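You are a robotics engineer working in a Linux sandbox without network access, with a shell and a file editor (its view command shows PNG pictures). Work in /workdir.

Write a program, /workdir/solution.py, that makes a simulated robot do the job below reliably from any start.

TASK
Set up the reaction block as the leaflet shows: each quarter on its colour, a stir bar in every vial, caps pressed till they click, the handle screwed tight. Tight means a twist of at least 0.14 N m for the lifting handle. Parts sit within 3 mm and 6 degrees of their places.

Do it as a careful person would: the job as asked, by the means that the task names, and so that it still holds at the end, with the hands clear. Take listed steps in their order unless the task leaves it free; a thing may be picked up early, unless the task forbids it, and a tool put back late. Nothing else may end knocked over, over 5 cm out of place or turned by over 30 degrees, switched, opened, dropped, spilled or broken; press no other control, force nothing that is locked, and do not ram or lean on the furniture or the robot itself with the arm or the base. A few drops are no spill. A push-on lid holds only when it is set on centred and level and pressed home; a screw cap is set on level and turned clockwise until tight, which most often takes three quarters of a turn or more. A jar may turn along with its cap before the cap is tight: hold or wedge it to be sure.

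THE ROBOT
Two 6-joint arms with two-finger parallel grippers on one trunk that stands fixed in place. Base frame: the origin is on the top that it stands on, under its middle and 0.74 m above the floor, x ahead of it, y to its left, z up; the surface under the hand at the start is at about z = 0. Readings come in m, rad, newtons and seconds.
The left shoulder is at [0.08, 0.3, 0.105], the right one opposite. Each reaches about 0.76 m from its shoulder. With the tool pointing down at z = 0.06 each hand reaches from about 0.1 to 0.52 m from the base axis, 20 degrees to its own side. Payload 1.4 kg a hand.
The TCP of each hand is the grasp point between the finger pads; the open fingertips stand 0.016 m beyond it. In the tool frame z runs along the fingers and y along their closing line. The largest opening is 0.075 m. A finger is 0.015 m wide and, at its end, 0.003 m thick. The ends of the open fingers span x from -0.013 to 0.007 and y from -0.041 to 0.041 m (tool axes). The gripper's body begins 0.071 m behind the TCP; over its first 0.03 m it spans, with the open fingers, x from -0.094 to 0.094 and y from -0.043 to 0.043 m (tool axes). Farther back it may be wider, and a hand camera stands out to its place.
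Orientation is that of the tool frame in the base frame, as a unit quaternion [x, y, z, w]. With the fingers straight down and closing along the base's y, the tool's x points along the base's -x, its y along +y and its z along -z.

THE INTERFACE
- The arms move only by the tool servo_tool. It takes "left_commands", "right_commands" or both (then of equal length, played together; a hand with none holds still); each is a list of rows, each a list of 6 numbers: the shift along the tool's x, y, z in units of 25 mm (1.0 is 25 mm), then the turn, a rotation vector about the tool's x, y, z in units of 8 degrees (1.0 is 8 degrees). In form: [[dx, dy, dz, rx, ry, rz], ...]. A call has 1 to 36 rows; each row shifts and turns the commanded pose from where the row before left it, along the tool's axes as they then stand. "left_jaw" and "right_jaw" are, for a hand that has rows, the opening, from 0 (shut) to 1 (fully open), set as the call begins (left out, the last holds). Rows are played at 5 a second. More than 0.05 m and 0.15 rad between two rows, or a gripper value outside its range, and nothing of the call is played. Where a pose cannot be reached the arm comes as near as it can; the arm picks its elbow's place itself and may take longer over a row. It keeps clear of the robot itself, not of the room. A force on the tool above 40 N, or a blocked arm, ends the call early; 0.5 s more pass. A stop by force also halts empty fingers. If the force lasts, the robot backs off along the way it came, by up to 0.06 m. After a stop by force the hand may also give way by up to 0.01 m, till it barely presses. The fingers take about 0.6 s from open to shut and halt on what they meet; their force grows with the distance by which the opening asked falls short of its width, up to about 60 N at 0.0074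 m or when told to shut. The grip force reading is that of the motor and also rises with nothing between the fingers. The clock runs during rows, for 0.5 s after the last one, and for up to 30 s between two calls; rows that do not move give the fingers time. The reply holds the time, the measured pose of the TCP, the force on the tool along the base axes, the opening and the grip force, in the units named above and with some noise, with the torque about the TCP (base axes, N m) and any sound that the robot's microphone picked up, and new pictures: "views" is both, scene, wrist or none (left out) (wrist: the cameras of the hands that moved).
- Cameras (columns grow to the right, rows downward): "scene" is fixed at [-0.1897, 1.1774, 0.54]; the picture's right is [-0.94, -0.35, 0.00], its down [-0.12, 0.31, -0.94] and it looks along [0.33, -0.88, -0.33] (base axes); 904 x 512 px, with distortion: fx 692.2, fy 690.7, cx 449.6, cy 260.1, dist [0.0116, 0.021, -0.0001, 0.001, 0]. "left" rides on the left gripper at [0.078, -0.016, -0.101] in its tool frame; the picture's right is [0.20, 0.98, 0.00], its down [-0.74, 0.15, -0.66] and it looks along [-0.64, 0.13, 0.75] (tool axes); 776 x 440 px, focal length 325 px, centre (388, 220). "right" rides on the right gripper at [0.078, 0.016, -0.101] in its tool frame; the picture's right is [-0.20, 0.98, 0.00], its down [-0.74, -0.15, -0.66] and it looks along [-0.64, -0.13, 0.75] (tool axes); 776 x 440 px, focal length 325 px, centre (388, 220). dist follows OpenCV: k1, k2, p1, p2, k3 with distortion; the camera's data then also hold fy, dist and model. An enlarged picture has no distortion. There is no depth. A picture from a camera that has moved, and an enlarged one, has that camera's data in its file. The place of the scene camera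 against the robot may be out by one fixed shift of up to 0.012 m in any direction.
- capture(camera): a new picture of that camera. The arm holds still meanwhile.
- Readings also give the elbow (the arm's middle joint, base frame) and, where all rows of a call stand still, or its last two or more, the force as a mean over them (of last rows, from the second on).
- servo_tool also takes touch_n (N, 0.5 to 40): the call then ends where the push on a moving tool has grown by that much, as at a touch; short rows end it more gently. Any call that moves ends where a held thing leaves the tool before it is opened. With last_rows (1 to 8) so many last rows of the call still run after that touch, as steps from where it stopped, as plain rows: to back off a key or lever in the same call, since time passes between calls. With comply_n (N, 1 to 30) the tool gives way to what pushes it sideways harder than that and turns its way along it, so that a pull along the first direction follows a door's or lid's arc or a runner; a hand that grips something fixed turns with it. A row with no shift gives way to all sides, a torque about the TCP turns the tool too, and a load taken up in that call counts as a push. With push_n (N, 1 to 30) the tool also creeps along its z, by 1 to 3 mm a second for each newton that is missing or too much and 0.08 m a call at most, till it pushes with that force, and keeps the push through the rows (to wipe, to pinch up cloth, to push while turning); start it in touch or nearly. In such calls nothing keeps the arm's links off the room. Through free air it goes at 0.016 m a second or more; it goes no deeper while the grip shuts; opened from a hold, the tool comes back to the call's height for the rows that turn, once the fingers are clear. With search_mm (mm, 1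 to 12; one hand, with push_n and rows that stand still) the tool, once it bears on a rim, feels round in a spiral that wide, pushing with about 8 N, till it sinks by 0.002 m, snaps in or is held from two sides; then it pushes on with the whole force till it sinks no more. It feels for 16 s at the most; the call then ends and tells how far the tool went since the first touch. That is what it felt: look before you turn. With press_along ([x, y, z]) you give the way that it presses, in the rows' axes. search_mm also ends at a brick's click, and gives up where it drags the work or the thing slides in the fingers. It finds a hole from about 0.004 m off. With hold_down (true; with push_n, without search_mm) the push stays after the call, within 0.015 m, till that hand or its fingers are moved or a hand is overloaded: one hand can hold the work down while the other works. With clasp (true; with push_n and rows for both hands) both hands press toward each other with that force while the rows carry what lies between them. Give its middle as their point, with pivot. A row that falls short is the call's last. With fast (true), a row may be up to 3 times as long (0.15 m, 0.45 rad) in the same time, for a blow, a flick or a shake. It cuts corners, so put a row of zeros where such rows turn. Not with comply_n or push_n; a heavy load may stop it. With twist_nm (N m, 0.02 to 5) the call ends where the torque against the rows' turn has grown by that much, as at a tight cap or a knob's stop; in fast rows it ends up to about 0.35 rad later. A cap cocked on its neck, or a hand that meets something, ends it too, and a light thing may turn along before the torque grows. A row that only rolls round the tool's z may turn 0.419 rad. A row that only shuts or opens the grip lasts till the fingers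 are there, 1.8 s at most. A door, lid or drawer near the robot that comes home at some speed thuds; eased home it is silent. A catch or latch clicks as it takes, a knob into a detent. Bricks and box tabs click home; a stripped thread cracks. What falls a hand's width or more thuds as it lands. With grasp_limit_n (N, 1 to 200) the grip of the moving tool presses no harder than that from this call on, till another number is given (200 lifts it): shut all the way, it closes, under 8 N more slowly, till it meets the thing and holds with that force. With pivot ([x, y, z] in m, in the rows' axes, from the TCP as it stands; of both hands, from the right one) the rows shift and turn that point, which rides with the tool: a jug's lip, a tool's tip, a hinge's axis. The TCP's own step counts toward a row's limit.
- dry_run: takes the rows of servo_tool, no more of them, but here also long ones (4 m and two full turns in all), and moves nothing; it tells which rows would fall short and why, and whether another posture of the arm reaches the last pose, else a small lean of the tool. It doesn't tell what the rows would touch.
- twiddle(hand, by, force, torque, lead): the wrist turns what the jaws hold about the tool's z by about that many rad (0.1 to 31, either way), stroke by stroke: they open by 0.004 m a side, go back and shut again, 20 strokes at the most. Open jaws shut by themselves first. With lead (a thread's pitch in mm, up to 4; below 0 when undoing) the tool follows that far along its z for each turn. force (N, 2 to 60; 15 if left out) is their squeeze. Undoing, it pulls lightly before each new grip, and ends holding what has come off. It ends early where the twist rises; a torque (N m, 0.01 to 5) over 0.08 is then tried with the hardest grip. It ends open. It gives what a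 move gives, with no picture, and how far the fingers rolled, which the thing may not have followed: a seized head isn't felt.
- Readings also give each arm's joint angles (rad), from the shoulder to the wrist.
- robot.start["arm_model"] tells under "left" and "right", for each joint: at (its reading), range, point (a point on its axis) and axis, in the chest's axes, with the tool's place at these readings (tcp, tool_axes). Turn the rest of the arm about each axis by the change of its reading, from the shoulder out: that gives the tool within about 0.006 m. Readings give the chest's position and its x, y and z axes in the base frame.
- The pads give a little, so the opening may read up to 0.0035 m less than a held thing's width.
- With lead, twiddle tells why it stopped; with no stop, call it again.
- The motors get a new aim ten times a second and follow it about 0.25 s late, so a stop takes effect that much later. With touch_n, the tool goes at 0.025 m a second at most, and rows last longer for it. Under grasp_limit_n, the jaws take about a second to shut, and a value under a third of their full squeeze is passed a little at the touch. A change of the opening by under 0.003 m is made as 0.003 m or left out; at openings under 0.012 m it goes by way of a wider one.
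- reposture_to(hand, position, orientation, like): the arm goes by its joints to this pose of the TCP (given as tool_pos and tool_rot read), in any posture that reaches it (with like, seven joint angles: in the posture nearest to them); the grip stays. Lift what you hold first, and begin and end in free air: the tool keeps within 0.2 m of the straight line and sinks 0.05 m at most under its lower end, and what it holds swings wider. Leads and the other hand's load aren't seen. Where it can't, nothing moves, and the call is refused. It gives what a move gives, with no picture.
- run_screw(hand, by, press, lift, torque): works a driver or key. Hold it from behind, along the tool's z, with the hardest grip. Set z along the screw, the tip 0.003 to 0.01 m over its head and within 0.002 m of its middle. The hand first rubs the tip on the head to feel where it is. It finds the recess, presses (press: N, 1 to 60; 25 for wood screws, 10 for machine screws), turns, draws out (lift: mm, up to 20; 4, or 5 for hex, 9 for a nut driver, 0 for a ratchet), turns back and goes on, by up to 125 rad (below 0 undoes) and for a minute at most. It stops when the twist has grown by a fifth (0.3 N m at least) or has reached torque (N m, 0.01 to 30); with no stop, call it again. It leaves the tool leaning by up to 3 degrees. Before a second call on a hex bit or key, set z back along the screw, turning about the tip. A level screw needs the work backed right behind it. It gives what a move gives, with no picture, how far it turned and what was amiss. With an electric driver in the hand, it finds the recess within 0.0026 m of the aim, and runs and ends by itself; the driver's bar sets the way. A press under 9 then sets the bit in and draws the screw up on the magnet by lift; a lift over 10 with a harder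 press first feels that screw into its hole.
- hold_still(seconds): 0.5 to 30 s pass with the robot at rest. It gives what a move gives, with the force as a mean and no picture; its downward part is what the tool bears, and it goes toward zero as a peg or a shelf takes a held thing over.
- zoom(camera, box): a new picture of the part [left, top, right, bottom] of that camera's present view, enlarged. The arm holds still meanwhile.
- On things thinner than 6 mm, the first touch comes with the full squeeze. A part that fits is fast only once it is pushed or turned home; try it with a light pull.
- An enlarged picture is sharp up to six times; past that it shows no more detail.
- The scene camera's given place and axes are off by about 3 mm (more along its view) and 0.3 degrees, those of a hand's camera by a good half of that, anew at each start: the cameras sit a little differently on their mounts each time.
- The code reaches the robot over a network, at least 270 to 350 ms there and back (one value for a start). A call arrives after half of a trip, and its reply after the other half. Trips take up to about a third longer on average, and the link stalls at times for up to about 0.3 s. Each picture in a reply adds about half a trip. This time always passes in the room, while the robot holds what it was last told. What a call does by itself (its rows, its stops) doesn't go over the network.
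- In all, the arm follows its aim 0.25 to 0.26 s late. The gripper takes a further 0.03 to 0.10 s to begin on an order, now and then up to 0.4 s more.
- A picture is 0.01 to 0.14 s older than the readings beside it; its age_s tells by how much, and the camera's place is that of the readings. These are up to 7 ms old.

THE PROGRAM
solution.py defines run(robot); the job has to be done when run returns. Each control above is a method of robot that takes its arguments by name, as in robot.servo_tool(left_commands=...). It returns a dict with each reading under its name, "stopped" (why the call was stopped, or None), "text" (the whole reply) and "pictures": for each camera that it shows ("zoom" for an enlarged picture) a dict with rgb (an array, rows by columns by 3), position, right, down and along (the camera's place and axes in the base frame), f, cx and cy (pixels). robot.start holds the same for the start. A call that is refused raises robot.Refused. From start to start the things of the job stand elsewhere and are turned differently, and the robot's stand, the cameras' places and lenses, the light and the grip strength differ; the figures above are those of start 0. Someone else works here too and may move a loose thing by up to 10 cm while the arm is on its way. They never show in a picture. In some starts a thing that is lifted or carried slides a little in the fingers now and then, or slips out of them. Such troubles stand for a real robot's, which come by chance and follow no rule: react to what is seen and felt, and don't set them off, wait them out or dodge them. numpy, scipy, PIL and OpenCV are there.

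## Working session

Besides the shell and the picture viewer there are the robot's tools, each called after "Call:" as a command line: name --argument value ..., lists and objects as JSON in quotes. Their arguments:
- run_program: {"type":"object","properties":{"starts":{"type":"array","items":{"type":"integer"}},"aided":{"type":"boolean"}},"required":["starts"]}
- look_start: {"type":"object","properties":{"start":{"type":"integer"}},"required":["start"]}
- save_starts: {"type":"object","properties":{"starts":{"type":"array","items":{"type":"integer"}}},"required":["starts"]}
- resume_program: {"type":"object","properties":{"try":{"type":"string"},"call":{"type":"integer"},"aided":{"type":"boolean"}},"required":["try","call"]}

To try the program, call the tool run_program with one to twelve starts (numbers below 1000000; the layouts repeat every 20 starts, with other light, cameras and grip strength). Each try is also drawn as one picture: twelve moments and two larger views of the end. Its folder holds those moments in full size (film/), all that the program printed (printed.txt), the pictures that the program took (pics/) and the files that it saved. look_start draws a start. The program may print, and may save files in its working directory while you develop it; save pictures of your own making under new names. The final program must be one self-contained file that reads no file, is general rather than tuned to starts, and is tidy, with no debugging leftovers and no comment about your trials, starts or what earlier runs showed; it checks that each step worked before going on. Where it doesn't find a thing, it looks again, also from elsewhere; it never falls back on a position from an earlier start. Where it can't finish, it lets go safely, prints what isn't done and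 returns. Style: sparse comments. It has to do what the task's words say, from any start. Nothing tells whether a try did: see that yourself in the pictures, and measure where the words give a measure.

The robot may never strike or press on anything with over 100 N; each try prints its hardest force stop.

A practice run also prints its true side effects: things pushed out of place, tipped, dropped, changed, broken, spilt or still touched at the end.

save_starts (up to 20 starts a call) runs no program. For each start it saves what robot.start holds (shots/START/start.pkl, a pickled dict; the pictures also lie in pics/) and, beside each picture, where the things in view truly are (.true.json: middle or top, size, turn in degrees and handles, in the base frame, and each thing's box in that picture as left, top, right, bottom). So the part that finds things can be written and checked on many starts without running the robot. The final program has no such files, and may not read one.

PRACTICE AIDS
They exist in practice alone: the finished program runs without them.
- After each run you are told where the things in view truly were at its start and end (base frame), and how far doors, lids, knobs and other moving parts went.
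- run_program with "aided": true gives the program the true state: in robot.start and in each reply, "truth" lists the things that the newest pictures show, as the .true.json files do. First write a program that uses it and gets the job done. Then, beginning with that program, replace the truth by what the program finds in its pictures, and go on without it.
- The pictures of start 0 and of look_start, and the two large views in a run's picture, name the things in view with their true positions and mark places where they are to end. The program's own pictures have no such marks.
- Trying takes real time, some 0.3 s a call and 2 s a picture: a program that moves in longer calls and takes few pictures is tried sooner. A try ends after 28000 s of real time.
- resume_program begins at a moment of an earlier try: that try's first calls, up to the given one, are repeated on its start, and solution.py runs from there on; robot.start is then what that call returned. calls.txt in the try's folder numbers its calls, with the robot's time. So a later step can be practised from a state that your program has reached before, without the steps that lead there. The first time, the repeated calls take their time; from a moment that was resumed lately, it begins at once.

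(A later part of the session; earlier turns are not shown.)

```bash
cd /workdir; cat src/f_room.py src/h_cell.py
```

```text
def finger_points():
    points = []
    for z in np.array([16, 13, 10, 6, 2, -3, -8, -14, -21, -29, -38, -47, -57, -71]) * 1e-3:
        back, thick = (np.interp(-z, -FINGER[:, 0], FINGER[:, k]) for k in (1, 2))
        points += [grid(np.linspace(back, FINGER_EDGE, 2 + int((FINGER_EDGE - back) / (0.006 - z / 7))), (0, thick), [z])]
    return np.vstack(points)


def barrel(r, centres, R=np.eye(3), n=8):
    return (np.array(centres)[:, None] + r * heading(np.arange(n) * 2 * np.pi / n) @ R.T).reshape(-1, 3)


FINGER_POINTS = finger_points()
BODY_POINTS = np.vstack([grid(np.linspace(-0.094, 0.009, 8), np.linspace(-0.043, 0.043, 7), [-0.071]),
                         grid(np.linspace(-0.094, 0.009, 4), (-0.043, 0.043), [-0.09]),
                         barrel(0.03, [[-0.044, 0, z] for z in (-0.115, -0.14, -0.165, -0.19)])])
CAMERA_POINTS = np.vstack([grid((0.064, 0.079, 0.094), (-0.031, -0.016, 0), (-0.087, -0.102, -0.118)), grid((0.025, 0.045), (-0.02, 0), (-0.095, -0.115))])
WRIST_POINTS = np.vstack([grid((0.013, 0.05, 0.1), (-0.03, 0.03), (0.03, 0.1)), barrel(0.035, [[0, -0.035, 0], [0, 0.035, 0]], about(0, np.pi / 2), 6)])
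FORE_POINTS = barrel(0.032, [[x, 0, 0.06] for x in (0.06, 0.11, 0.16, 0.2)], about(1, np.pi / 2), 6)
FAR = 0.03
FLOOR_GRID = grid(np.arange(0.06, 0.66, 0.004), np.arange(-0.6, 0.68, 0.004), [0])
HIGH_POSTURE = [-0.2, 1.45, 1.3, 0]


def hand_points(arm, gap):
    finger = FINGER_POINTS + np.asarray(gap)[..., None, None] * EY / 2
    rest = np.vstack([BODY_POINTS, CAMERA_POINTS * [1, arm.side, 1]])
    return np.concatenate([finger, finger * [1, -1, 1], np.broadcast_to(rest, finger.shape[:-2] + rest.shape)], -2)


@functools.lru_cache(None)
def skin(shape):
    P = np.vstack([e[0] for eye in heading(np.arange(3.0)) for e in shape.edges(eye)])
    return P[np.unique(np.round(P / 0.005), axis=0, return_index=True)[1]]


def load_of(arm):
    return put(arm.held.local, skin(arm.held.shape)) if arm.held else None


class Room:
    """Everything known to stand about, and the ways between."""

    def __init__(self):
        self.parts, self.ground = [], 0.105
        self.fixtures = [Part(Post(0.06, 0.08), pose()), Part(Post(0.045, 0.6), pose())]
        self.fixtures += [Part(Post(0.05, 0.15), pose([0.06, y, 0])) for y in (-0.3, 0.3)]

    def obstacles(self, skip=()):
        return [p for p in self.parts + self.fixtures if p not in skip and not p.holder]

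    def distance(self, P, skip=(), floor=None):
        """How far each set of points (..., n, 3) keeps from everything, counted up to FAR."""
        sets = P.reshape((-1,) + P.shape[-2:])
        low, high = sets.min(1), sets.max(1)
        out = np.minimum(low[:, 2] - (self.ground if floor is None else floor), FAR)
        for part in self.obstacles(skip):
            middle, reach = put(part.T, part.shape.middle), part.shape.bound + FAR
            rows = np.flatnonzero((norm(np.clip(middle, low, high) - middle) < reach) & (out > -0.004))
            if len(rows):
                D = sets[rows] - middle
                i, j = np.nonzero(np.einsum("ijk,ijk->ij", D, D) < reach ** 2)
                np.minimum.at(out, rows[i], part.shape.distance(D[i, j] @ part.T[:3, :3] + part.shape.middle))
        return out.reshape(P.shape[:-2])

    def clearance(self, arm, q, gap, load=None, skip=(), floor=None):
        upper, fore, wrist, tool = links(arm.base, q)
        hand = hand_points(arm, gap) if load is None else np.vstack([hand_points(arm, gap), load])
        motor_upper, _, _, motor_tool = links(arm.base, q - arm.params[:6])
        some = put(motor_tool, hand[..., ::3, :])
        own = np.min([tube(put(inv(motor_upper), some), 0, 0.055, 0, UPPER), tube(some - arm.base, 0, 0.065, 0, 0.165), tube(some, 0, 0.065, 0, 0.6)], (0, -1))
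        points = np.concatenate([put(tool, hand), put(wrist, WRIST_POINTS), put(fore, FORE_POINTS)], -2)
        return np.minimum(np.maximum(own, 0.5 * own + 0.0025), self.distance(points, skip, floor))

    def dimness(self, eyes, targets, skip=()):
        """A cost for looking at the targets from a low angle, or past other things."""
        way = unit(eyes - targets)
        rays = np.reshape(targets, (-1, 1, 3)) + way[:, None] * np.arange(0.015, 0.11, 0.008)[:, None]
        return 0.7 * (1 - way[:, 2] ** 2) + 1.3 * ramp(self.distance(rays, skip, -1), 0.012, -0.003)

    def stoop(self, arm, q, gap):
        """How low the hand comes, and how deep its outer parts dip among the low things on the table."""
        tool = forward(arm.base, q)
        P = put(tool, hand_points(arm, gap))
        return P[..., 2].min(-1), (ramp(radius(P - tool[..., None, :3, 3]), 0.03, 0.07) * ramp(P[..., 2], 0.03, 0.012)).max(-1)

    def free_spots(self, parts):
        """Level places on the table or a board, clear of everything, some for one arm and some for the other."""
        size, (bare, height) = max(parts[0].shape.outer + 0.004, 0.024), self.level
        P = (FLOOR_GRID + height[:, None] * EZ)[(bare > size) & (abs(FLOOR_GRID[:, 1]) < 0.5) & (FLOOR_GRID[:, 0] > 0.1)]
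        body = barrel(size, [EZ * 0.02, EZ * 0.05])
        clear = self.distance(P[:, None] + np.vstack([body, EZ * 0.02]), parts if len(parts) == 1 else (), -1)
        P, clear = P[clear > 0.012], clear[clear > 0.012]
        reach = np.array([abs(radius(P - arm.base) - 0.3) for arm in self.arms])
        out = []
        for worry in [reach.max(0), reach[0], reach[1]] * 2 + [reach.max(0)] * 2:
            crowded = sum(ramp(radius(P - p), 0.09, 0.04) for p in out)
            if len(P):
                out.append(P[(np.maximum(worry, 0.03) - 3 * clear + crowded).argmin()])
        return np.reshape(out, (-1, 3))

    def surplus(self, arm, corners, gap, load):
        """A path through the corners, and by how much it is clearer than it needs to be."""
        path = np.vstack([np.linspace(a, b, 2 + int(abs(b - a).max() / 0.02)) for a, b in zip(corners, corners[1:])])
        clear = self.clearance(arm, path, gap, load)
        run = np.r_[0, np.cumsum(norm(np.diff(forward(arm.base, path)[:, :3, 3], axis=0)))]
        wanted = np.minimum(0.02, np.minimum(min(clear[0], 0.005) + 0.1 * run, min(clear[-1], 0.005) + 0.1 * (run[-1] - run)))
        return (clear - wanted).min(), path

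    def escape(self, arm, q, gap, load):
        """A place a little way off in the open, which the hand reaches from q in a straight move."""
        tool = forward(arm.base, q)
        ways = grid(np.arange(12) * 30 * DEG, np.array([5, 30, 60]) * DEG)
        ways = np.vstack([heading(ways[:, 0]) * np.cos(ways[:, 1:]) + EZ * np.sin(ways[:, 1:]), EZ, -tool[:3, 2]]) * 0.07
        J = (forward(arm.base, q + 1e-4 * np.eye(6)[:3])[:, :3, 3] - tool[:3, 3]) / 1e-4
        ends = np.vstack([inverse(arm.base, shifted(np.tile(tool, (len(ways), 1, 1)), ways)),
                          q + np.c_[ways @ np.linalg.inv(J), 0 * ways]])
        ends = ends[(arm.leeway(ends) > min(arm.leeway(q), 0) - 1e-6) & (abs(ends - q).max(1) < 0.8)]
        if not len(ends):
            return q
        share = np.linspace(0.12, 1, 8)
        clear = self.clearance(arm, q + (ends - q)[:, None] * share[:, None], gap, load)
        height = forward(arm.base, ends)[:, 2, 3]
        return ends[((clear - 0.01 * share).min(1) + 0.1 * clear.mean(1) + 0.03 * height).argmax()]

    def route(self, arm, goal, gap, start=None):
        """A path to the goal: straight in joint space or, if need be, with the shoulder raised on the way."""
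        start, best = arm.angles if start is None else start, (-np.inf, None)
        load = load_of(arm)
        least = min(arm.leeway(start), arm.leeway(goal), 0) - 1e-6
        for cramped in (False, True):
            ends = [self.escape(arm, q, gap, load) if cramped else q for q in (start, goal)]
            raised = [[q - [q[0] * swing, lift, 0, 0, 0, 0] for swing, lift in ((0, 0), (0, 0.12), (0, 0.25), (0, 0.45), (0.3, 0.25))]
                      + [np.r_[0.7 * q[0], HIGH_POSTURE, q[5]]] for q in ends]
            ways = [[raised[0][i], raised[1][j]] for i, j in sorted(itertools.product(range(6), repeat=2), key=sum)]
            for way in ways + [[raised[0][i], raised[0][5], raised[1][5], raised[1][i]] for i in (1, 2, 4)]:
                corners = [start, ends[0], *way, ends[1], goal]
                if arm.leeway(np.array(corners)).min() >= least:
                    best = max(best, self.surplus(arm, corners, gap, load), key=lambda b: b[0])
                    if best[0] > -0.001:
                        return best[1]
        return best[1] if best[0] > -0.008 else None


# Places from which each hand looks over the table: radius, azimuth, height, tilt, roll.
SURVEY = [(0.3, -3, 0.19, 12, 0), (0.3, -45, 0.2, 14, 0), (0.17, -42, 0.18, 7, 0), (0.2, 0, 0.175, 4, 90), (0.16, 0, 0.175, 5, 0),
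          (0.2, 25, 0.175, 4, -90), (0.3, 35, 0.19, 12, 0), (0.17, 50, 0.18, 7, 0)]
PARK = (0.2, 40, 0.21, 18, 0)


def stance(arm, r, azimuth, z, tilt, roll):
    p = arm.base + r * heading(np.array(arm.side * azimuth * DEG)) + z * EZ
    return inverse(arm.base, aimed(arm.base, p, tilt * DEG, arm.side * roll * DEG))


class Cell(Room):
    """The robot in its room: moving, looking, and learning its own errors."""

    def __init__(self, robot):
        super().__init__()
        self.robot, self.stirrer, self.views, self.steps, self.clicks = robot, None, [], {}, 0
        self.arms = [Arm(self, "left"), Arm(self, "right")]

    def call(self, name, **arguments):
        try:
            reply = getattr(self.robot, name)(**arguments)
        except self.robot.Refused as refusal:
            raise Trouble(f"the robot refused: {refusal}")
        self.clicks += any(word in str(reply.get("heard")) for word in ("snap", "click"))
        if reply.get("heard"): log('HEARD', reply["heard"])
        if "left_tool_pos" in reply:
            for arm in self.arms:
                arm.read(reply)
        return reply

    def way(self, arm, goal, jaw):
        gap = max(arm.gap, jaw or 0)
        if arm.leeway(goal) < -0.05 or self.clearance(arm, goal, gap, load_of(arm)) < -0.004:
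            raise Trouble("a place is out of reach")
        for other in self.arms:
            if other is not arm and self.stirrer and abs(other.angles - stance(other, *PARK))[0] > 0.3:
                self.park(other)
        path = self.route(arm, goal, gap)
        if path is None:
            raise Trouble("no clear way")
        return path

    def move(self, arm, path, jaw=None):
        arm.follow(path, jaw=jaw)
        if norm(arm.tool[:3, 3] - forward(arm.base, path[-1])[:3, 3]) > 0.02:
            raise Trouble("the arm fell short")

    def withdraw(self, arm):
        """Takes the hand a little way into the open."""
        arm.follow(self.escape(arm, arm.angles, arm.gap, load_of(arm)), 0.015, free=False)

    def travel(self, arm, goal, jaw=None):
        self.move(arm, self.way(arm, goal, jaw), jaw)

    def park(self, arm):
        path = self.route(arm, stance(arm, *PARK), arm.gap)
        if path is None:
            raise Trouble("no clear way back")
        self.move(arm, path)

    def approach(self, arm, T, target, jaw=None):
        """Goes toward T, up to the last place at a safe distance that has the target in sight. Tells if there is one."""
        path = self.way(arm, inverse(arm.base, T), jaw)
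        tools = forward(arm.base, path)
        Q = put(inv(tools @ arm.lens), target[None])[:, 0]
        seen = (abs(Q[:, 0]) < 0.9 * Q[:, 2]) & (Q[:, 1] > -0.55 * Q[:, 2]) & (Q[:, 1] < 0.15 * Q[:, 2])
        stops = np.flatnonzero(seen & (norm(tools[:, :3, 3] - T[:3, 3]) > 0.05) & (Q[:, 2] < 0.36))
        if len(stops):
            self.move(arm, path[:stops[-1] + 1], jaw)
        return len(stops) > 0

    def look(self, arm, points=None):
        """A picture from the hand, enlarged round the points if they are given."""
        if points is not None:
            f, cx, cy = arm.optics
            Q = put(inv(arm.tool @ arm.lens), points)
            uv, size = Q[:, :2] / np.maximum(Q[:, 2:], 0.01) * f + [cx, cy], 2 * np.array([cx, cy])
            low, high = np.clip(uv.min(0), 0, size), np.clip(uv.max(0), 0, size)
            span = size * max(((high - low) / size).max(), 0.2)
            if span[0] < 0.9 * size[0]:
                corner = np.clip((low + high - span) / 2, 0, size - span)
                box = [int(x) for x in np.r_[corner, corner + span]]
                return View(self.call("zoom", camera=arm.name, box=box)["pictures"]["zoom"], arm)
        return View(self.call("capture", camera=arm.name)["pictures"][arm.name], arm)

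    def viewpoints(self, arm, target, distances, margin, floor=None, ahead=25 * DEG):
        """Joint angles at which the hand's camera has the target well in sight, and the camera's places."""
        ways = grid(np.arange(0, 56, 5) * DEG, np.array([-105, -80, -40, 0, 40, 80, 105]) * DEG, np.array([-18, 0, 18]) * DEG, distances)
        tools = aimed(arm.base, target, *ways.T[:3])
        sight = arm.mount[:3, 3] + ways[:, 3:] * [-np.sin(ahead), 0.1 * arm.side, np.cos(ahead)]
        tools = shifted(tools, -np.einsum("nij,nj->ni", tools[:, :3, :3], sight))
        q, eyes = inverse(arm.base, tools), (tools @ arm.mount)[:, :3, 3]
        keep = (arm.leeway(q) > 0.02) & (unit(eyes - target)[:, 2] > 0.42)
        keep[keep] = self.clearance(arm, q[keep], OPEN, load_of(arm), floor=floor) >= margin
        return q[keep], eyes[keep]

    def look_down(self, arm, target, size, skip=()):
        """A picture of the target from as nearly straight above as the hand gets."""
        q, eyes = map(np.vstack, zip(*(self.viewpoints(arm, target, (0.19, 0.22, 0.26), 0.015, ahead=a * DEG) for a in (14, 21))))
        if not len(q):
            raise Trouble("no place to look from")
        self.travel(arm, q[(3 * radius(unit(eyes - target)) + self.dimness(eyes, target + 0.04 * EZ, skip) + 0.08 * norm(q - arm.angles)).argmin()])
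        return self.look(arm, target + barrel(size, [0 * EZ, 0.06 * EZ]))

    def survey(self, aside):
        self.views = []
        for arm in self.arms:
            for r, azimuth, *rest in SURVEY:
                with contextlib.suppress(Trouble):
                    self.travel(arm, stance(arm, r, azimuth + aside, *rest), OPEN)
                    self.views.append(self.look(arm))

    def find_stirrer(self):
        for aside in (0, 14, -14):
            self.survey(aside)
            found = np.array([dots[0] for dots in map(find_dots, self.views) if dots])
            if len(found):
                break
        else:
            raise Trouble("the stirrer was not found")
        T = found[norm(found[:, None, :3, 3] - found[:, :3, 3]).sum(1).argmin()]
        self.stirrer = Part(Stirrer(), T, doubts(1e-7, 1e-7))
        self.parts.append(self.stirrer)

    def sight_holder(self, arm, sightings):
        """Measures the hand's camera against the holder from several postures. Tells whether these agree."""
        stirrer, tried, count = self.stirrer, [], 0
        while count < 5 and len(tried) < 10:
            middle = put(stirrer.T, EZ * FLOOR)
            q, eyes = self.viewpoints(arm, middle, (0.22, 0.26, 0.3), 0.025, 0.1 if count else 0.135)
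            if not len(q):
                break
            novelty = norm((q[:, None] - np.reshape(tried, (-1, 6))) * [1, 2, 2, 1, 1, 0.5]).min(1, initial=9)
            steep = unit(eyes - middle)[:, 2]
            tried.append(q[(novelty + steep if count else np.minimum(novelty, 0.5) + steep - abs(q[:, 4:]).sum(1)).argmax()])
            if self.route(arm, tried[-1], OPEN) is None:
                continue
            self.travel(arm, tried[-1])
            for points in [middle + barrel(0.075, [0 * EZ])][:count] + [None]:
                view = self.look(arm, points)
                if measure_camera(view, stirrer):
                    sightings.append(sighting(view, stirrer))
                    count += 1
                    misfit = calibrate(self.arms, stirrer, sightings)
                    log('cal', arm.name, stirrer.match, stirrer.points, misfit.max())
                    if misfit.max() > 9 and count > 1:
                        return False
                    break
        return count >= 3

    def learn_arms(self):
        for _ in range(4):
            sightings = []
            if all(self.sight_holder(arm, sightings) for arm in self.arms):
                break
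            for arm in self.arms:
                arm.params = MODEL_USUAL.copy()
            if sightings:
                arm, joints, seen, _ = sightings[-1]
                T = arm.true_pose(joints) @ arm.lens @ inv(seen)
                self.stirrer.T = pose(put(T, FLOOR * EZ) * [1, 1, 0], about(2, yaw_of(T)))
        else:
            raise Trouble("the holder could not be measured")
        for view in self.views:
            view.update()
```

```bash
cd /workdir; cat src/i_plan.py; cat src/dbg.py; cat dev/x_run.py
```

```text
HOVER, RELAY = 0.04, 2.0
PAD = np.array([[FINGER_EDGE, -0.01], [FINGER_EDGE, 0.016], [-0.005, 0.016], [-0.027, -0.01]])
PAD = np.vstack([np.linspace(a, b, 40) for a, b in zip(PAD, PAD[1:])])


class Grip:
    """The tool's pose in a part's frame. Early is how far above its seat the part has to be let go."""

    def __init__(self, point, closing, tilt, pad, width, slack, cost, early=0.0, straight_up=False):
        R = about(2, closing - np.pi / 2) @ about(1, -tilt) @ np.diag([-1.0, 1, -1])
        self.T = pose(point - R @ [pad[0], 0, pad[1]], R)
        self.width, self.opening, self.early = width, width + 2 * slack, early
        self.cost = cost + 0.3 * min(abs(tilt / (30 * DEG)), 2.3) ** 2
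        self.back = EZ if straight_up else -R[:, 2]

    def moved_to(self, T, R=np.eye(3)):
        grip = copy.copy(self)
        grip.T, grip.back = T, R @ self.back
        return grip


def all_round(point, axes, width, reach=0.008):
    """Grips from every side that close along the y of these axes."""
    grip = Grip(0 * EZ, np.pi / 2, 0, (0.001, reach), width, 0.0075, 1.2)
    return [grip.moved_to(pose(point, R) @ grip.T, R) for R in axes @ about(1, np.arange(0, 360, 15) * DEG)]


def round_grip(low, tilt, width, slack, cost=0.0, early=0.0):
    """Across the part's axis, with the pads reaching down to the height low."""
    pad = 0.001 + 0.005 * np.clip(tilt / (25 * DEG), -1, 1), 0.016 - 0.01 * ramp(abs(tilt), 30 * DEG, 70 * DEG)
    return Grip(EZ * low, np.pi / 2, tilt, pad, width, slack, cost, early)


def wall_grip(way, flip, tilt, inner, outer, top, depth, slack, cost=0.0, early=0.0):
    """From above, with one finger in a round hole and the other outside its wall."""
    R = about(2, tilt)[:2, :2]
    across, down = (PAD @ R.T).T
    across = across[down > down.max() - depth]
    inner = np.sqrt(inner ** 2 - np.ptp(across) ** 2 / 4)
    pad = np.array([(across.min() + across.max()) / 2, down.max() - depth]) @ R
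    return Grip(heading(np.array(way)) * (inner + outer) / 2 + EZ * top, way + flip * np.pi, tilt, pad, outer - inner, slack, cost, early, True)


@functools.lru_cache(None)
def grips(shape, tumbled=False):
    tilts = lambda low, high: np.arange(low, high + 1, 7.5) * DEG
    across = lambda z, *sizes: all_round(z * EZ, np.eye(3), *sizes) * tumbled
    if isinstance(shape, Ring):
        return [wall_grip(0.0, flip, t, shape.inner, shape.outer, shape.height, 0.015, 0.008, early=0.007) for flip in (0, 1) for t in tilts(0, 45)]
    if isinstance(shape, Quarter):
        walls = [wall_grip(way * DEG, flip, t, shape.bore, 0.024, shape.height, depth, 0.005, ramp(t, 15 * DEG, 0), early)
                 for way, depth, early in ((0, 0.0115, 0.002), (135, 0.015, 0), (-135, 0.015, 0)) for flip in (0, 1) for t in tilts(0, 45)]
        flats = [all_round([0.0001, side * 0.006, 0.017], about(2, (side * 45 + flip) * DEG), 0.057, 0.007) for side in (-1, 1) for flip in (-90, 90)]
        faces = [all_round([x, y, 0.017], about(0, flip * DEG), 0.0336) for x, y in ((-0.018, 0), (0.006, 0.024), (0.006, -0.024)) for flip in (-90, 90)]
        return walls + sum(flats + faces, []) * tumbled
    if isinstance(shape, Handle):
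        return [round_grip(0.055, t, 0.028, 0.0075) for t in tilts(-30, 90)] + across(0.065, 0.028)
    if isinstance(shape, Probe):
        return [round_grip(0.077, t, 0.013, 0.008) for t in tilts(-30, 90)] + across(0.087, 0.013, 0.012)
    if isinstance(shape, Vial):
        standing = [round_grip(low, t, 0.0272, 0.007, cost, max(0.0, 0.035 - low))
                    for low, cost in ((0.044, 0.15), (0.035, 0), (0.024, 0.8)) for t in tilts(-45, 60)]
        return standing + [Grip(EZ * 0.038, np.pi / 2, t, (0.001, reach), 0.0272, 0.007, cost)
                           for reach, cost in ((0.006, -0.5), (0.012, 0)) for t in np.r_[tilts(52.5, 135), -tilts(45, 135)]]
    if isinstance(shape, Cap):
        return [round_grip(low, t, 0.0338, 0.006, cost + 0.4 * (t / (20 * DEG) - 0.5) ** 2)
                for low, cost in ((0.0025, 0), (0.005, 1.0)) for t in tilts(-52.5, 60)] + across(0.006, 0.0338, 0.012)
    return [Grip(-EZ * depth, np.pi / 2, t, (0.001 + 0.004 * np.clip(t / (25 * DEG), -1, 1), 0.016), 0.018, 0.005, cost)
            for depth, cost in ((0.0045, 0), (0.0022, 0.4)) for t in tilts(-37.5, 45)]


def alike(shape, T):
    """All poses in which the part looks the same as at T."""
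    if not shape.symmetric:
        return T @ spins(180 if isinstance(shape, Bar) else 360)
    if abs(T[2, 2]) > 0.5:
        return T @ spins(10)
    side = unit(np.cross(T[:3, 2], EZ))
    rolls = np.array([-30, -20, -10, 0, 10, 20, 30]) * DEG
    return pose(T[:3, 3], np.c_[np.cross(side, T[:3, 2]), side, T[:3, 2]]) @ pose(R=about(2, np.r_[rolls, rolls + np.pi]))


def underside(shape, T):
    low = put(T, skin(shape))[:, 2].min()
    return low - 0.008 if isinstance(shape, Bar) and low > 0.008 else low


class Station:
    """Where a part is taken or left: poses that are all as good, and how far it must rise to be free of the place.
    A part that is let go aslant settles at the station after."""

    def __init__(self, shape, poses, rise=0.03, final=False, skip=(), after=None):
        self.poses, self.rise, self.final, self.skip, self.after = poses, rise, final, skip, after or self
        self.floor = 0.0 if final or underside(shape, poses[0]) > 0.03 else underside(shape, poses[0])


def source(part):
    if part.astray():
        station = part.tried.station()
        return Station(part.shape, alike(part.shape, part.T), station.rise - (part.T - part.tried.T)[2, 3].clip(0, 0.008), False, station.skip)
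    return Station(part.shape, alike(part.shape, part.T), 0.036)


def rate(room, arm, part, station, options):
    """For each grip, the cost of its best use at the station, and the part's pose for that."""
    G, back = np.array([g.T for g in options]), np.array([g.back for g in options])
    opening, width, early = np.array([(g.opening, g.width, g.early * station.final) for g in options]).T
    tools = shifted(station.poses[:, None] @ G, early[:, None] * EZ)
    back = back @ np.swapaxes(station.poses[:, :3, :3], 1, 2)
    up = np.broadcast_to((station.rise - early)[:, None] * EZ, back.shape)
    q = np.array([inverse(arm.base, shifted(tools, d)) for d in (0, back * HOVER / 2, back * HOVER, up / 2, up)])
    free = arm.leeway(q).min(0)
    tips = tools[..., 2, 3] - abs(tools[..., 2, 1]) * (opening / 2 + 0.003) + (tools[..., 2, [0, 2]] @ PAD[::13].T).min(-1)
    cost = ramp(free, 0.25, 0) ** 2 + 0.25 * abs(q[0, ..., 4]) + 0.1 * abs(q[0, ..., 5]) + 0.3 * ramp(q[2, ..., 2], 1.2, 0.75)
    cost += arm.wariness(tools)
    cost[(free < 0) | (tips < station.floor + 0.0003) | (tools[..., 2, 2] > -0.25)] = np.inf
    cost[cost > np.sort(cost, 0)[min(13, len(cost) - 1)]] = np.inf
    clear = np.where(np.isfinite(cost), FAR, 0)
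    for rows, gaps in (([0], opening), ([1, 2], opening), ([3, 4], width)):
        i, k = np.nonzero(clear > 0.001)
        if len(i):
            here = room.clearance(arm, q[rows][:, i, k], gaps[k], skip=(part, *station.skip), floor=station.floor - 0.012)
            clear[i, k] = np.minimum(clear[i, k], here.min(0))
    cost += np.where(clear > 0.001, 2 * ramp(clear, 0.012, 0) ** 2, np.inf)
    i, k = np.nonzero(np.isfinite(cost))
    if len(i) and not station.final:
        low, dip = room.stoop(arm, q[0, i, k], opening[k])
        cost[i, k] += np.where(low > station.floor, 1.5 * dip, np.inf)
    elif len(i):
        eyes = (forward(arm.base, q[4, i, k]) @ arm.mount)[:, :3, 3]
        cost[i, k] += room.dimness(eyes, station.poses[i, :3, 3] + station.rise * EZ, (part, *station.skip))
    return cost.min(0), station.poses[cost.argmin(0)]


class Move:
    """One arm takes the part with one grip, at the pose seen as source, and leaves it at the station."""

    def __init__(self, cost, arm, grip, source, station):
        self.cost, self.arm, self.grip, self.source, self.station = cost, arm, grip, source, station


def laid(shape, tilt, spin):
    """The part lying on the ground with its middle over the origin."""
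    R = about(1, tilt * DEG) @ about(2, spin * DEG)
    return pose(-(R @ shape.middle) * [1, 1, 0] - (skin(shape) @ R[2]).min() * EZ, R)


def tipped(shape, place, tilt, spin, settled):
    start, end = laid(shape, tilt, spin), laid(shape, settled, spin)
    edge = skin(shape)[put(start, skin(shape))[:, 2].argmin()]
    after = Station(shape, alike(shape, place @ shifted(end, put(start - end, edge) * EX)))
    return Station(shape, alike(shape, place @ start), after=after if settled != tilt else None)


def rests(shape, spots, tilt):
    """Stations at which a part can be left on the way: upright, or else tipped by up to that tilt."""
    if tilt:
        ways = shape.tips + [(t, spin, t) for t, spin in shape.lies if t > 45]
        return [tipped(shape, pose(p) @ S, *way) for p in spots[:2] for S in spins(45) for way in ways if way[0] <= tilt]
    if shape.symmetric:
        poses = [] if isinstance(shape, Probe) else pose(spots)
    else:
        turns = spins(30, 180) @ pose(EZ * Bar.thick) if isinstance(shape, Bar) else spins(20)
        poses = [pose(p) @ S for p in spots[:3] for S in turns]
    return [Station(shape, alike(shape, T)) for T in poses]


def plan(room, parts, goal):
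    """The first move of the cheapest way to bring one of the parts to the goal, if need be by putting it down between."""
    shape, tumbled = parts[0].shape, any(p.T[2, 2] < 0.8 for p in parts)
    options = grips(shape, tumbled)
    own = np.tile([g.cost for g in options], 2)

    def costs(part, station):
        cost, poses = zip(*(rate(room, arm, part, station, options) for arm in room.arms))
        return np.concatenate(cost), np.concatenate(poses)

    takes = []
    for part in parts:
        cost, poses = costs(part, source(part))
        takes.append((part, cost + own, poses))
    onward = [(costs(None, goal)[0], goal)]

    def best():
        total, part, k, poses, station = min((((cost + rest).min(), part, (cost + rest).argmin(), poses, station)
                                              for part, cost, poses in takes for rest, station in onward), key=lambda c: c[0])
        return part, Move(total, room.arms[k // len(options)], options[k % len(options)], poses[k], station)

    for tilt, enough in ((0, RELAY + 1), (180 if tumbled else 20, 3 * RELAY + 1)):
        if best()[1].cost < enough:
            break
        stops = rests(shape, room.free_spots(parts), tilt)
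        rated = {s: costs(parts[0] if len(parts) == 1 else None, s)[0] for s in {*stops, *(s.after for s in stops)}}
        for _ in range(2):
            rest = own + np.min([cost for cost, _ in onward], 0)
            onward += [(rated[s] + RELAY + (rated[s.after] + rest).min(), s) for s in stops]
    return best()


def quadrant(colour):
    return pose(R=about(2, QUADRANT[colour] + np.pi / 4)) @ pose([PITCH_CIRCLE, 0, FLOOR])


class Seat:
    """Where a part belongs on the one below it, and how far above that the two first meet."""

    def __init__(self, shape, below, T, entry):
        self.shape, self.below, self.local, self.entry, self.part = shape, below, T, entry, None

    @property
    def T(self):
        return self.below.part.T @ self.local

    def confine(self):
        """Keeps its part upright and within the play that it has there."""
        off = inv(self.T) @ self.part.T
        shift = off[:3, 3] * [1, 1, 0]
        spin = 0 if self.shape.symmetric else np.clip(yaw_of(off), -1.5 * DEG, 1.5 * DEG)
        self.part.T = self.T @ pose(shift * self.shape.play / max(norm(shift), self.shape.play), about(2, spin))
        self.part.doubt = doubts(0.6 * self.shape.play, 0.3 * DEG, 0.7 * DEG, 0.0003)

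    def station(self):
        poses = self.T @ spins(10) if isinstance(self.shape, Bar) else alike(self.shape, self.T)
        return Station(self.shape, poses, max(self.entry, 0.034 * isinstance(self.shape, Quarter)) + 0.006, True,
                       [self.below.part] * isinstance(self.below.shape, Vial))


def leaflet_steps(stirrer):
    holder = Seat(stirrer.shape, None, None, 0)
    holder.part, vial, bar, cap, foot = stirrer, Vial(), Bar(), Cap(), Quarter.height - Quarter.depth
    quarters = [Seat(Quarter(colour), holder, quadrant(colour), RIM - FLOOR) for colour in QUADRANT]
    vials = [Seat(vial, below, pose(foot * EZ), Quarter.depth) for below in quarters]
    return {"insulating ring": [Seat(Ring(), holder, pose(PLATE * EZ), RIM - PLATE)],
            "quarters": quarters,
            "lifting handle": [Seat(Handle(), holder, pose(POST * EZ), STUD - POST)],
            "vials": vials,
            "stir bars": [Seat(bar, below, pose((Vial.height + 0.0085) * EZ), 0.0) for below in vials],
            "caps": [Seat(cap, below, pose((Vial.height - 0.0078) * EZ), 0.0078) for below in vials],
            "temperature probe": [Seat(Probe(), quarters[3], pose([*Quarter.socket, foot]), Quarter.depth)]}


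def hardest(room, seats):
    """The seat that would be hardest to get at once the others are taken."""
    def cost(seat):
        room.fixtures, fixtures = room.fixtures + [Part(s.shape, s.T) for s in seats if s is not seat], room.fixtures
        options, station = grips(seat.shape), seat.station()
        costs = [(rate(room, arm, None, station, options)[0] + [g.cost for g in options]).min() for arm in room.arms]
        room.fixtures = fixtures
        return min(costs[0] + RELAY * (side < 0), costs[1] + RELAY * (side > 0))

    side = sum(p.T[1, 3] for p in room.parts if type(p.shape) is type(seats[0].shape) and not p.seat)
    return seats[0] if len(seats) == 1 else max(seats, key=cost)


import pickle, os, time, traceback
class Recorder:
    def __init__(s, robot):
        globals()['REC']=s; s.clock=0; s.r=robot; s.start=robot.start; s.Refused=robot.Refused; s.n=0; s.f=open('rec.pkl','wb'); s.keep('start',{},robot.start)
    def keep(s,name,k,r):
        pics={}
        if r.get('truth') and r.get('pictures'): s.true=r['truth']
        for c,p in (r.get('pictures') or {}).items():
            pics[c]={a:b for a,b in p.items() if a!='rgb'}
            pics[c]['png']=cv2.imencode('.webp',p['rgb'][...,::-1],[cv2.IMWRITE_WEBP_QUALITY,101])[1] if False else cv2.imencode('.png',p['rgb'][...,::-1],[cv2.IMWRITE_PNG_COMPRESSION,1])[1]
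        pickle.dump((s.n,name,k,{a:b for a,b in r.items() if a!='pictures'},pics),s.f); s.f.flush()
    true=[]
    def nearest(s,part):
        key={'Ring':'ring','Quarter':part.shape.paint+' q','Handle':'handle','Vial':'glass','Cap':'cap','Probe':'probe','Bar':'bar','Stirrer':'stirrer'}[type(part.shape).__name__]
        T=[t for t in s.true if key in t['name']]
        return min(T,key=lambda t:norm(np.array(t['centre'])-part.middle)) if T else None
    def truth(s,part):
        t=s.nearest(part)
        return t and (t['centre'],t['tilt'])
    def __getattr__(s,name):
        def f(**k):
            s.n+=1
            if s.clock>2100: raise RuntimeError('too long')
            try: r=getattr(s.r,name)(**k)
            except s.Refused as e:
                s.keep(name,k,{'refused':str(e)}); raise
            s.clock=r.get('clock',s.clock); s.keep(name,k,r); return r
        return f
def log(*a):
    with np.printoptions(precision=3,suppress=True,linewidth=200), open('log.txt','a') as f: print('[%d %.0f cpu%.0f]'%(REC.n,REC.clock,time.process_time()),*[round(float(x),4) if isinstance(x,(float,np.floating)) else x for x in a],file=f)
def tr(part,ref=None):
    def err(p):
        t=REC.nearest(p)
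        c=put(p.T,np.array([-.022,0,.059])) if isinstance(p.shape,Stirrer) else put(p.T,about(2,np.pi/4).T@np.array([.0314,.0314,.017])-EX*PITCH_CIRCLE) if isinstance(p.shape,Quarter) else p.middle
        return (np.array(t['centre'])-c,t['tilt']) if t else (np.zeros(3)*np.nan,-1)
    e,t=err(part)
    return 'TR %s tilt %d/%.0f'%(np.round((e-(err(ref)[0] if ref else 0))*1e3,1),t,np.degrees(tilt_of(part.T)))
def dump(tag,x):
    os.makedirs('dump',exist_ok=True);pickle.dump(x,open('dump/%04d_%s.pkl'%(REC.n,tag),'wb'))
def shot(v,tag):
    im=v.smooth.copy()
    for t in getattr(v,'traces',[]):
        for uv,o in zip(t.uv,t.agreement()): cv2.circle(im,tuple(np.round(np.clip(uv,-999,9999)*16).astype(int)),20,(0,255,0) if o>.5 else (255,0,255),-1,cv2.LINE_AA,4)
    os.makedirs('shot',exist_ok=True);cv2.imwrite('shot/%04d_%s.jpg'%(REC.n,tag.replace(' ','')),im[...,::-1],[cv2.IMWRITE_JPEG_QUALITY,90])
class _P(pickle.Pickler):
    def persistent_id(s,o):
        if isinstance(o,Recorder): return 'robot'
        if isinstance(o,type) and globals().get(o.__name__) is o and o.__module__==Part.__module__: return o.__name__
class _U(pickle.Unpickler):
    def persistent_load(s,k): return globals().get('REC') if k=='robot' else globals()[k]
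def checkpoint(job):
    v,job.views=job.views,[]
    os.makedirs('state',exist_ok=True)
    with open('state/%04d.pkl'%REC.n,'wb') as f: _P(f).dump(job)
    job.views=v
_run=run
def run(robot):
    robot=Recorder(robot)
    try: _run(robot);log('DONE')
    except Exception: log(traceback.format_exc());print('FAILED')
```

```bash
cd /workdir; cat src/b_shapes.py src/c_view.py
```

```text
def radius(P):
    return np.hypot(P[..., 0], P[..., 1])


def tube(P, inner, outer, low, high):
    r = radius(P)
    d = np.maximum(r - outer, np.maximum(low - P[..., 2], P[..., 2] - high))
    return np.maximum(d, inner - r) if inner else d


def block(P, low, high):
    return np.maximum(np.subtract(low, P), P - high).max(-1)


def circle(r, z, n, face, paint, centre=(0, 0), start=0.0, span=2 * np.pi):
    """An edge: points, tangents, the way (outward, upward) in which its face lies, and that face's paint."""
    a = start + (np.arange(n) + 0.5) * span / n
    return heading(a) * r + [*centre, z], heading(a + np.pi / 2), heading(a) * face[0] + EZ * face[1], paint


def line(a, b, n, face, paint):
    a, b = np.array(a, float), np.array(b, float)
    return a + (b - a) * np.linspace(0.08, 0.92, n)[:, None], np.tile(unit(b - a), (n, 1)), np.tile(face, (n, 1)), paint


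def flanks(eye, r, low, high, n, paint):
    a, half = np.arctan2(eye[1], eye[0]), np.arccos(min(1.0, r / max(radius(eye), 1e-6)))
    return [line(d * r + low * EZ, d * r + high * EZ, n, -d, paint) for d in heading(np.array([a - half, a + half]))]


INWARD, OUTWARD, UPWARD, DOWNWARD = (-1, 0), (1, 0), (0, 1), (0, -1)
QUADRANT = {"yellow": 0, "green": np.pi / 2, "blue": np.pi, "red": -np.pi / 2}
PLATE, FLOOR, RIM, POST, STUD = 0.066, 0.072, 0.084, 0.106, 0.118
PITCH_CIRCLE = 0.037


def spots(r, z, n):
    return circle(r, z, n, INWARD, None)[0]


class Shape:
    """Lean and spin say how far a resting part may be off its guess, and sway how far it may turn in the fingers.
    Drop is the height of its painted body, fall that from which it may be left to slide into its seat, and play its room there.
    Lead is how far it goes into the seat at first. Lies are the tilts and spins at which it can lie once it has fallen,
    and tips those at which it may be let go on the table, each with the tilt at which it then settles."""
    opaque, symmetric, paint, lean, spin, sway, count = True, True, "steel", 4 * DEG, 1e-4, 1.2 * DEG, 1
    outer, height, drop, fall, play, squeeze, least = 0.0, 0.0, 0.0, 0.0, 0.001, 25, 0.85
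    lead, bias, lies, tips = 0.008, 0.0, [(90, 0)], []

    def __init__(self, paint=None):
        self.paint = paint or self.paint
        self.middle = EZ * self.height / 2
        self.bound = np.hypot(self.outer, self.height / 2)

    def stencil(self):
        """Points of the top face, and points just beside it."""
        return spots(self.outer * 0.6, self.height - 0.002, 8), spots(self.outer + 0.005, self.height - 0.002, 12)

    def hides(self, P):
        return self.distance(P) < -0.0002


class Leaflet(Shape):
    """A board that leans back along x, with the origin in the middle of its foot."""
    outer, height = 0.33, 0.28

    def distance(self, P):
        return np.maximum(block(P, (0, -0.215, -0.1), (0.2, 0.215, self.height)), 0.48 * P[..., 2] - 0.877 * P[..., 0])


class Stirrer(Shape):
    outer, height, symmetric = 0.15, STUD, False

    def edges(self, eye):
        dots = [circle(0.013, FLOOR, 28, INWARD, c, 0.036 * heading(a + np.pi / 4)[:2]) for c, a in QUADRANT.items()]
        return dots + [circle(0.062, RIM - 0.002, 40, OUTWARD, "steel"), circle(0.066, RIM - 0.0003, 40, INWARD, "steel"),
                       circle(0.008, POST - 0.001, 12, INWARD, "steel"), circle(0.002, STUD, 8, INWARD, "steel"),
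                       *flanks(eye, 0.008, FLOOR + 0.012, POST, 6, "steel")]

    def distance(self, P):
        rim = np.maximum(tube(P, 0.062, 0.066, PLATE, RIM), (P[..., 2] - RIM + 0.064 - radius(P)) * 0.707)
        ribs = np.maximum(tube(P, 0, 0.062, PLATE, FLOOR + 0.008), np.minimum(abs(P[..., 0]), abs(P[..., 1])) - 0.0015)
        return np.minimum.reduce([block(P, (-0.125, -0.08, -0.1), (0.081, 0.08, 0.056)), tube(P, 0, 0.077, 0.05, PLATE),
                                  tube(P, 0, 0.066, 0.05, FLOOR), rim, ribs, tube(P, 0, 0.008, FLOOR, POST), tube(P, 0, 0.003, POST, STUD)])


class Ring(Shape):
    inner, outer, height, paint = 0.0666, 0.075, 0.028, "white"
    drop, fall, sway, squeeze, lies = height, 0.012, 5 * DEG, 50, [(12, 0), (24, 0)]

    def stencil(self):
        return spots(0.071, self.height, 24), np.vstack([spots(0.059, self.height, 16), spots(0.083, self.height, 16)])

    def edges(self, eye):
        return [circle(self.outer, 0.0275, 48, INWARD, "white"), circle(self.outer, 0.001, 48, UPWARD, "white"),
                circle(self.inner, 0.026, 48, OUTWARD, "white"), circle(self.inner, 0.0017, 48, UPWARD, "white"),
                *flanks(eye, self.outer, 0, self.height, 4, "white")]

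    def distance(self, P):
        return np.maximum(tube(P, self.inner, self.outer, 0, self.height), (P[..., 2] - 0.026 + self.inner - radius(P)) * 0.707)


class Quarter(Shape):
    """Its origin lies under the vial hole, its x points away from the holder's axis."""
    outer, height, symmetric = 0.044, 0.034, False
    arc, flat, nose, bore, depth = 0.0609, 0.0019, 0.0095, 0.0142, 0.029
    socket, drop, lean, spin = np.array([0.0061, -0.0298]), height, 6 * DEG, 8 * DEG
    fall, sway, squeeze, lead, bias, lies = 0.005, 5 * DEG, 45, 0.011, 0.001, [(90, 135), (90, -135), (180, 0), (90, 0)]
    tips = [(32, 135, 0), (32, -135, 0), (32, 0, 0), (112, 135, 90), (112, -135, 90)]

    def stencil(self):
        P = grid(np.arange(-0.036, 0.037, 0.006), np.arange(-0.051, 0.052, 0.006), [self.height])
        d = self.outline(P)
        return P[(d < -0.002) & (radius(P) > self.bore + 0.002)][::2], P[(d > 0.002) & (d < 0.007)][::2]

    def outline(self, P):
        Q = P + EX * PITCH_CIRCLE
        return np.maximum.reduce([radius(Q) - self.arc, self.nose - Q[..., 0], self.flat - (Q[..., 0] - abs(Q[..., 1])) * 0.7071])

    def corners(self):
        far, near = np.sqrt(self.arc ** 2 - self.flat ** 2), self.nose * np.sqrt(2) - self.flat
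        P = np.array([[near, self.flat, 0], [far, self.flat, 0], [self.flat, far, 0], [self.flat, near, 0]])
        return P @ about(2, np.pi / 4) - EX * PITCH_CIRCLE

    def edges(self, eye):
        C, top, half, paint = self.corners() + EZ * 0.0003, EZ * 0.0333, np.pi / 4 - np.arcsin(self.flat / self.arc), self.paint
        out = [circle(self.arc, z, 14, face, paint, (-PITCH_CIRCLE, 0), -half, 2 * half) for z, face in ((0.0003, UPWARD), (0.0336, INWARD))]
        out += [circle(self.bore, 0.0325, 24, OUTWARD, paint)]
        for i, j, n in ((0, 1, 10), (2, 3, 10), (3, 0, 3)):
            out += [line(C[i], C[j], n, EZ, paint), line(C[i] + top, C[j] + top, n, np.cross(EZ, unit(C[j] - C[i])), paint)]
        out += [line(c, c + top, 5, -unit(c), paint) for c in C]
        if paint == "red":
            out += [circle(0.0025, 0.0325, 10, OUTWARD, paint, self.socket)]
        return out

    def distance(self, P):
        body = np.maximum.reduce([self.outline(P), -P[..., 2], P[..., 2] - 0.0336])
        r = np.minimum(radius(P) - self.bore, radius(P[..., :2] - self.socket) - 0.0025 if self.paint == "red" else 1)
        hole = np.minimum(r, (r + 0.0325 - P[..., 2]) * 0.707)
        return np.maximum(body, -np.maximum(hole, self.height - self.depth - P[..., 2]))


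class Handle(Shape):
    outer, height, shaft, neck, paint = 0.014, 0.074, 0.007, 0.0566, "black"
    drop, play, squeeze, lies = height - neck, 0.0002, 35, [(83.5, 0), (180, 0)]

    def edges(self, eye):
        return [circle(0.0118, self.height, 20, INWARD, "black"), circle(0.0134, self.neck, 24, UPWARD, "black"),
                circle(self.shaft, 0, 20, UPWARD, "steel"), circle(self.shaft, 0.0135, 20, UPWARD, "steel"),
                *flanks(eye, 0.0137, self.neck, 0.071, 5, "black"), *flanks(eye, self.shaft, 0, self.neck, 14, "steel")]

    def distance(self, P):
        return np.minimum(tube(P, 0, self.shaft, 0, 0.07), tube(P, 0, 0.0134, self.neck, self.height))


class Probe(Shape):
    outer, height, rod, neck, paint = 0.0065, 0.1, 0.002, 0.0768, "orange"
    drop, fall, lies = height - neck, 0.012, [(87, 0)]

    def edges(self, eye):
        return [circle(self.outer, 0.098, 16, INWARD, "orange"), circle(self.outer, self.neck, 16, UPWARD, "orange"),
                *flanks(eye, self.outer, self.neck, self.height, 8, "orange"), *flanks(eye, self.rod, 0, self.neck, 18, "steel")]

    def distance(self, P):
        return np.minimum(tube(P, 0, self.rod, 0, self.height), tube(P, 0, self.outer, self.neck, 0.098))


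class Vial(Shape):
    outer, height, label, opaque, paint = 0.0137, 0.0617, (0.0378, 0.0478), False, "label"
    count, lean, fall = 4, 1.5 * DEG, 0.017

    def edges(self, eye):
        return [circle(0.0139, self.label[0], 28, UPWARD, "band"), circle(0.0139, self.label[1], 28, DOWNWARD, "band"),
                circle(self.outer, self.height, 24, INWARD, "glass"), circle(0.0126, 0.001, 20, INWARD, "glass"),
                *flanks(eye, 0.0139, *self.label, 4, "band"), *flanks(eye, self.outer, 0, self.height, 12, "glass")]

    def distance(self, P):
        return tube(P, 0, self.outer, 0, self.height)

    def hides(self, P):
        return tube(P, 0.0121, 0.0136, self.label[0] + 0.002, self.label[1] - 0.0003) < 0


class Cap(Shape):
    outer, height, paint = 0.0169, 0.012, "orange"
    count, lean, drop, play, squeeze = 4, 8 * DEG, height, 0.0005, 35
    lies, tips = [(15, 0), (90, 0), (180, 0)], [(15, 0, 0), (45, 0, 0)]

    def edges(self, eye):
        """An edge is a fold where the faces on both its sides are in sight, and part of the outline elsewhere."""
        out, chamfer = flanks(eye, self.outer, 0, self.height, 3, "rim"), (0.75, 0.66)
        for r, z, faces, fold in ((self.outer, 0.0002, (DOWNWARD, OUTWARD), "fold"), (self.outer, 0.0073, (OUTWARD, OUTWARD), "fine"),
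                                  (0.01695, 0.01085, (OUTWARD, chamfer), "fold"), (0.01595, self.height, (chamfer, UPWARD), "fine")):
            P, along, _, _ = circle(r, z, 32, INWARD, None)
            seen = sum((circle(r, z, 32, face, None)[2] * unit(eye - P)).sum(1) > 0.03 for face in faces)
            out += [(P[i], along[i], unit(self.middle - P[i]), paint) for i, paint in ((seen == 1, "rim"), (seen == 2, fold)) if i.any()]
        return out

    def distance(self, P):
        return np.maximum(tube(P, 0, self.outer, 0, self.height), (radius(P) - self.outer + P[..., 2] - 0.01085) * 0.707)


class Bar(Shape):
    """A short rod along y, with the origin in its middle."""
    outer, thick, symmetric, paint = 0.009, 0.0035, False, "label"
    count, lean, spin, drop, squeeze, least = 4, 2 * DEG, 10 * DEG, 0.002, 12, 1.36

    def stencil(self):
        return grid([0], np.linspace(-0.006, 0.006, 4), [0.001]), spots(1, 0, 12) * [0.008, 0.0135, 0]

    def edges(self, eye):
        R = about(0, -np.pi / 2)
        rod = [circle(0.0022, -self.outer, 10, UPWARD, "label"), circle(0.0022, self.outer, 10, DOWNWARD, "label"),
               *flanks(eye @ R, 0.0034, -0.007, 0.007, 8, "label")]
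        return [(P @ R.T, along @ R.T, face @ R.T, paint) for P, along, face, paint in rod]

    def distance(self, P):
        return tube(P[..., [2, 0, 1]], 0, self.thick, -self.outer, self.outer)


class Post(Shape):
    def __init__(self, outer, height):
        self.outer, self.height = outer, height
        super().__init__()

    def distance(self, P):
        return tube(P, 0, self.outer, 0, self.height)


def doubts(shift, lean, spin=None, rise=None):
    return np.diag(np.array([shift, shift, rise or shift, lean, lean, spin or lean]) ** 2)


def moved_doubt(doubt, axes, offset):
    """A doubt given along these axes, as it is in the room's axes at a point that far off."""
    A = np.kron(np.eye(2), axes)
    A[:3, 3:] = np.cross(axes.T, offset).T
    return A @ doubt @ A.T


class Part:
    """A thing with its pose: in the room, or in the frame of the tool that holds it."""

    def __init__(self, shape, T, doubt=None):
        self.shape, self.holder, self.local, self.seat, self.tried = shape, None, T, None, None
        self.doubt, self.expected = self.resting_doubt() if doubt is None else doubt, None

    def resting_doubt(self, shift=0.004, lean=None):
        lean, spin = (lean or self.shape.lean, self.shape.spin) if self.T[2, 2] > 0.5 else (3 * DEG, 8 * DEG)
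        return moved_doubt(doubts(shift, lean, spin, 0.0035), np.eye(3), self.T[:3, 3] - self.middle)

    @property
    def T(self):
        return self.holder.tool @ self.local if self.holder else self.local

    @T.setter
    def T(self, T):
        self.local = inv(self.holder.tool) @ T if self.holder else T

    @property
    def middle(self):
        return put(self.T, self.shape.middle)

    def pose_in(self, view):
        return view.tool @ self.local if self.holder is view.arm else self.T

    def nudge(self, x):
        self.T = nudged(self.T, x)

    def strayed(self):
        """How far the part is from the pose round which its doubt is centred."""
        if self.expected is None:
            return np.zeros(6)
        return change(self.holder.tool @ self.expected if self.holder else self.expected, self.T)

    def astray(self):
        """Whether it was let go over a seat and is still there, though not seated."""
        return bool(self.tried) and radius((self.T - self.tried.T)[:3, 3]) < 0.02 and self.T[2, 3] > self.tried.T[2, 3] - 0.01

    def hand_to(self, arm):
        T, self.holder = self.T, arm
        self.T = T
        self.expected = self.local if arm else None


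FINGER = np.array([[0.016, -0.005, 0.0035], [-0.010, -0.027, 0.0086], [-0.032, -0.046, 0.016],
                   [-0.046, -0.060, 0.023], [-0.057, -0.094, 0.027], [-0.072, -0.094, 0.027]])
FINGER_EDGE = 0.007


def finger_slices(gap):
    """Corners of both fingers, level by level, in the tool frame: (2, levels, 4, 3)."""
    return np.array([[[[x, side * (gap / 2 + t), z] for x in (FINGER_EDGE, back) for t in (0, thick)]
                      for z, back, thick in FINGER] for side in (-1, 1)])


class View:
    def __init__(self, picture, arm):
        self.arm, self.joints, self.gap = arm, arm.joints(), arm.gap
        self.f, self.centre = picture["f"], np.array([picture["cx"], picture["cy"]]) - 0.5
        self.size = np.array(picture["rgb"].shape[1::-1])
        balanced = picture["rgb"][..., :3].astype(np.float32) * arm.balance
        self.smooth = np.clip(cv2.GaussianBlur(balanced, (0, 0), 0.7) + 0.5, 0, 255).astype(np.uint8)
        self.update()
        self.free = self.unmasked()

    def update(self):
        self.expected = self.arm.true_pose(self.joints) @ self.arm.lens
        self.place(self.expected)

    def strayed(self):
        return change(self.expected, self.cam)

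    def place(self, cam):
        self.cam, self.eye, self.back, self.tool = cam, cam[:3, 3], inv(cam), cam @ inv(self.arm.lens)

    def nudge(self, x):
        self.place(nudged(self.cam, x))

    def pixel(self, P):
        Q = put(self.back, P)
        return self.centre + self.f * Q[..., :2] / np.maximum(Q[..., 2:], 0.005)

    def ray(self, uv):
        d = (np.asarray(uv, float) - self.centre) / self.f
        return unit(np.concatenate([d, np.ones(d.shape[:-1] + (1,))], -1) @ self.cam[:3, :3].T)

    def at_height(self, uv, z):
        d = self.ray(uv)
        return self.eye + d * (z - self.eye[2]) / np.minimum(d[..., 2:], -0.02)

    def inside(self, uv, border=2):
        return ((uv > border) & (uv < self.size - 1 - border)).all(-1)

    def cover(self, bodies):
        """The pixels that these convex bodies take up."""
        mask = np.zeros(self.smooth.shape[:2], np.uint8)
        for P in bodies:
            P = P[put(self.back, P)[:, 2] > 0.005]
            if len(P):
                cv2.fillConvexPoly(mask, cv2.convexHull(np.round(np.clip(self.pixel(P), -9000, 9000)).astype(np.int32)), 1)
        k = 2 * int(self.f * 0.006) + 1
        return cv2.dilate(mask, np.ones((k, k), np.uint8)) > 0

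    def unmasked(self):
        body = grid((-0.09, 0.009), (-0.045, 0.045), (-0.07, -0.088))
        fingers = [f[k:k + 2].reshape(-1, 3) for f in finger_slices(self.gap) for k in range(len(f) - 1)]
        return ~self.cover(put(self.tool, P) for P in fingers + [body])

    def pick(self, image, uv):
        i = np.clip(uv + 0.5, 0, self.size - 1).astype(int)
        return image[i[..., 1], i[..., 0]]

    def open_at(self, uv):
        return self.inside(uv) & self.pick(self.free, uv)

    def sample(self, uv, image=None):
        image = self.smooth if image is None else image
        flat = np.clip(uv.reshape(-1, 2), 0, self.size - 1.001)
        i = flat.astype(int)
        a, b = (flat - i).T.reshape((2, -1) + (1,) * (image.ndim - 2))
        x, y = i.T
        out = (image[y, x] * (1 - a) + image[y, x + 1] * a) * (1 - b) + (image[y + 1, x] * (1 - a) + image[y + 1, x + 1] * a) * b
        return out.reshape(uv.shape[:-1] + image.shape[2:])
```

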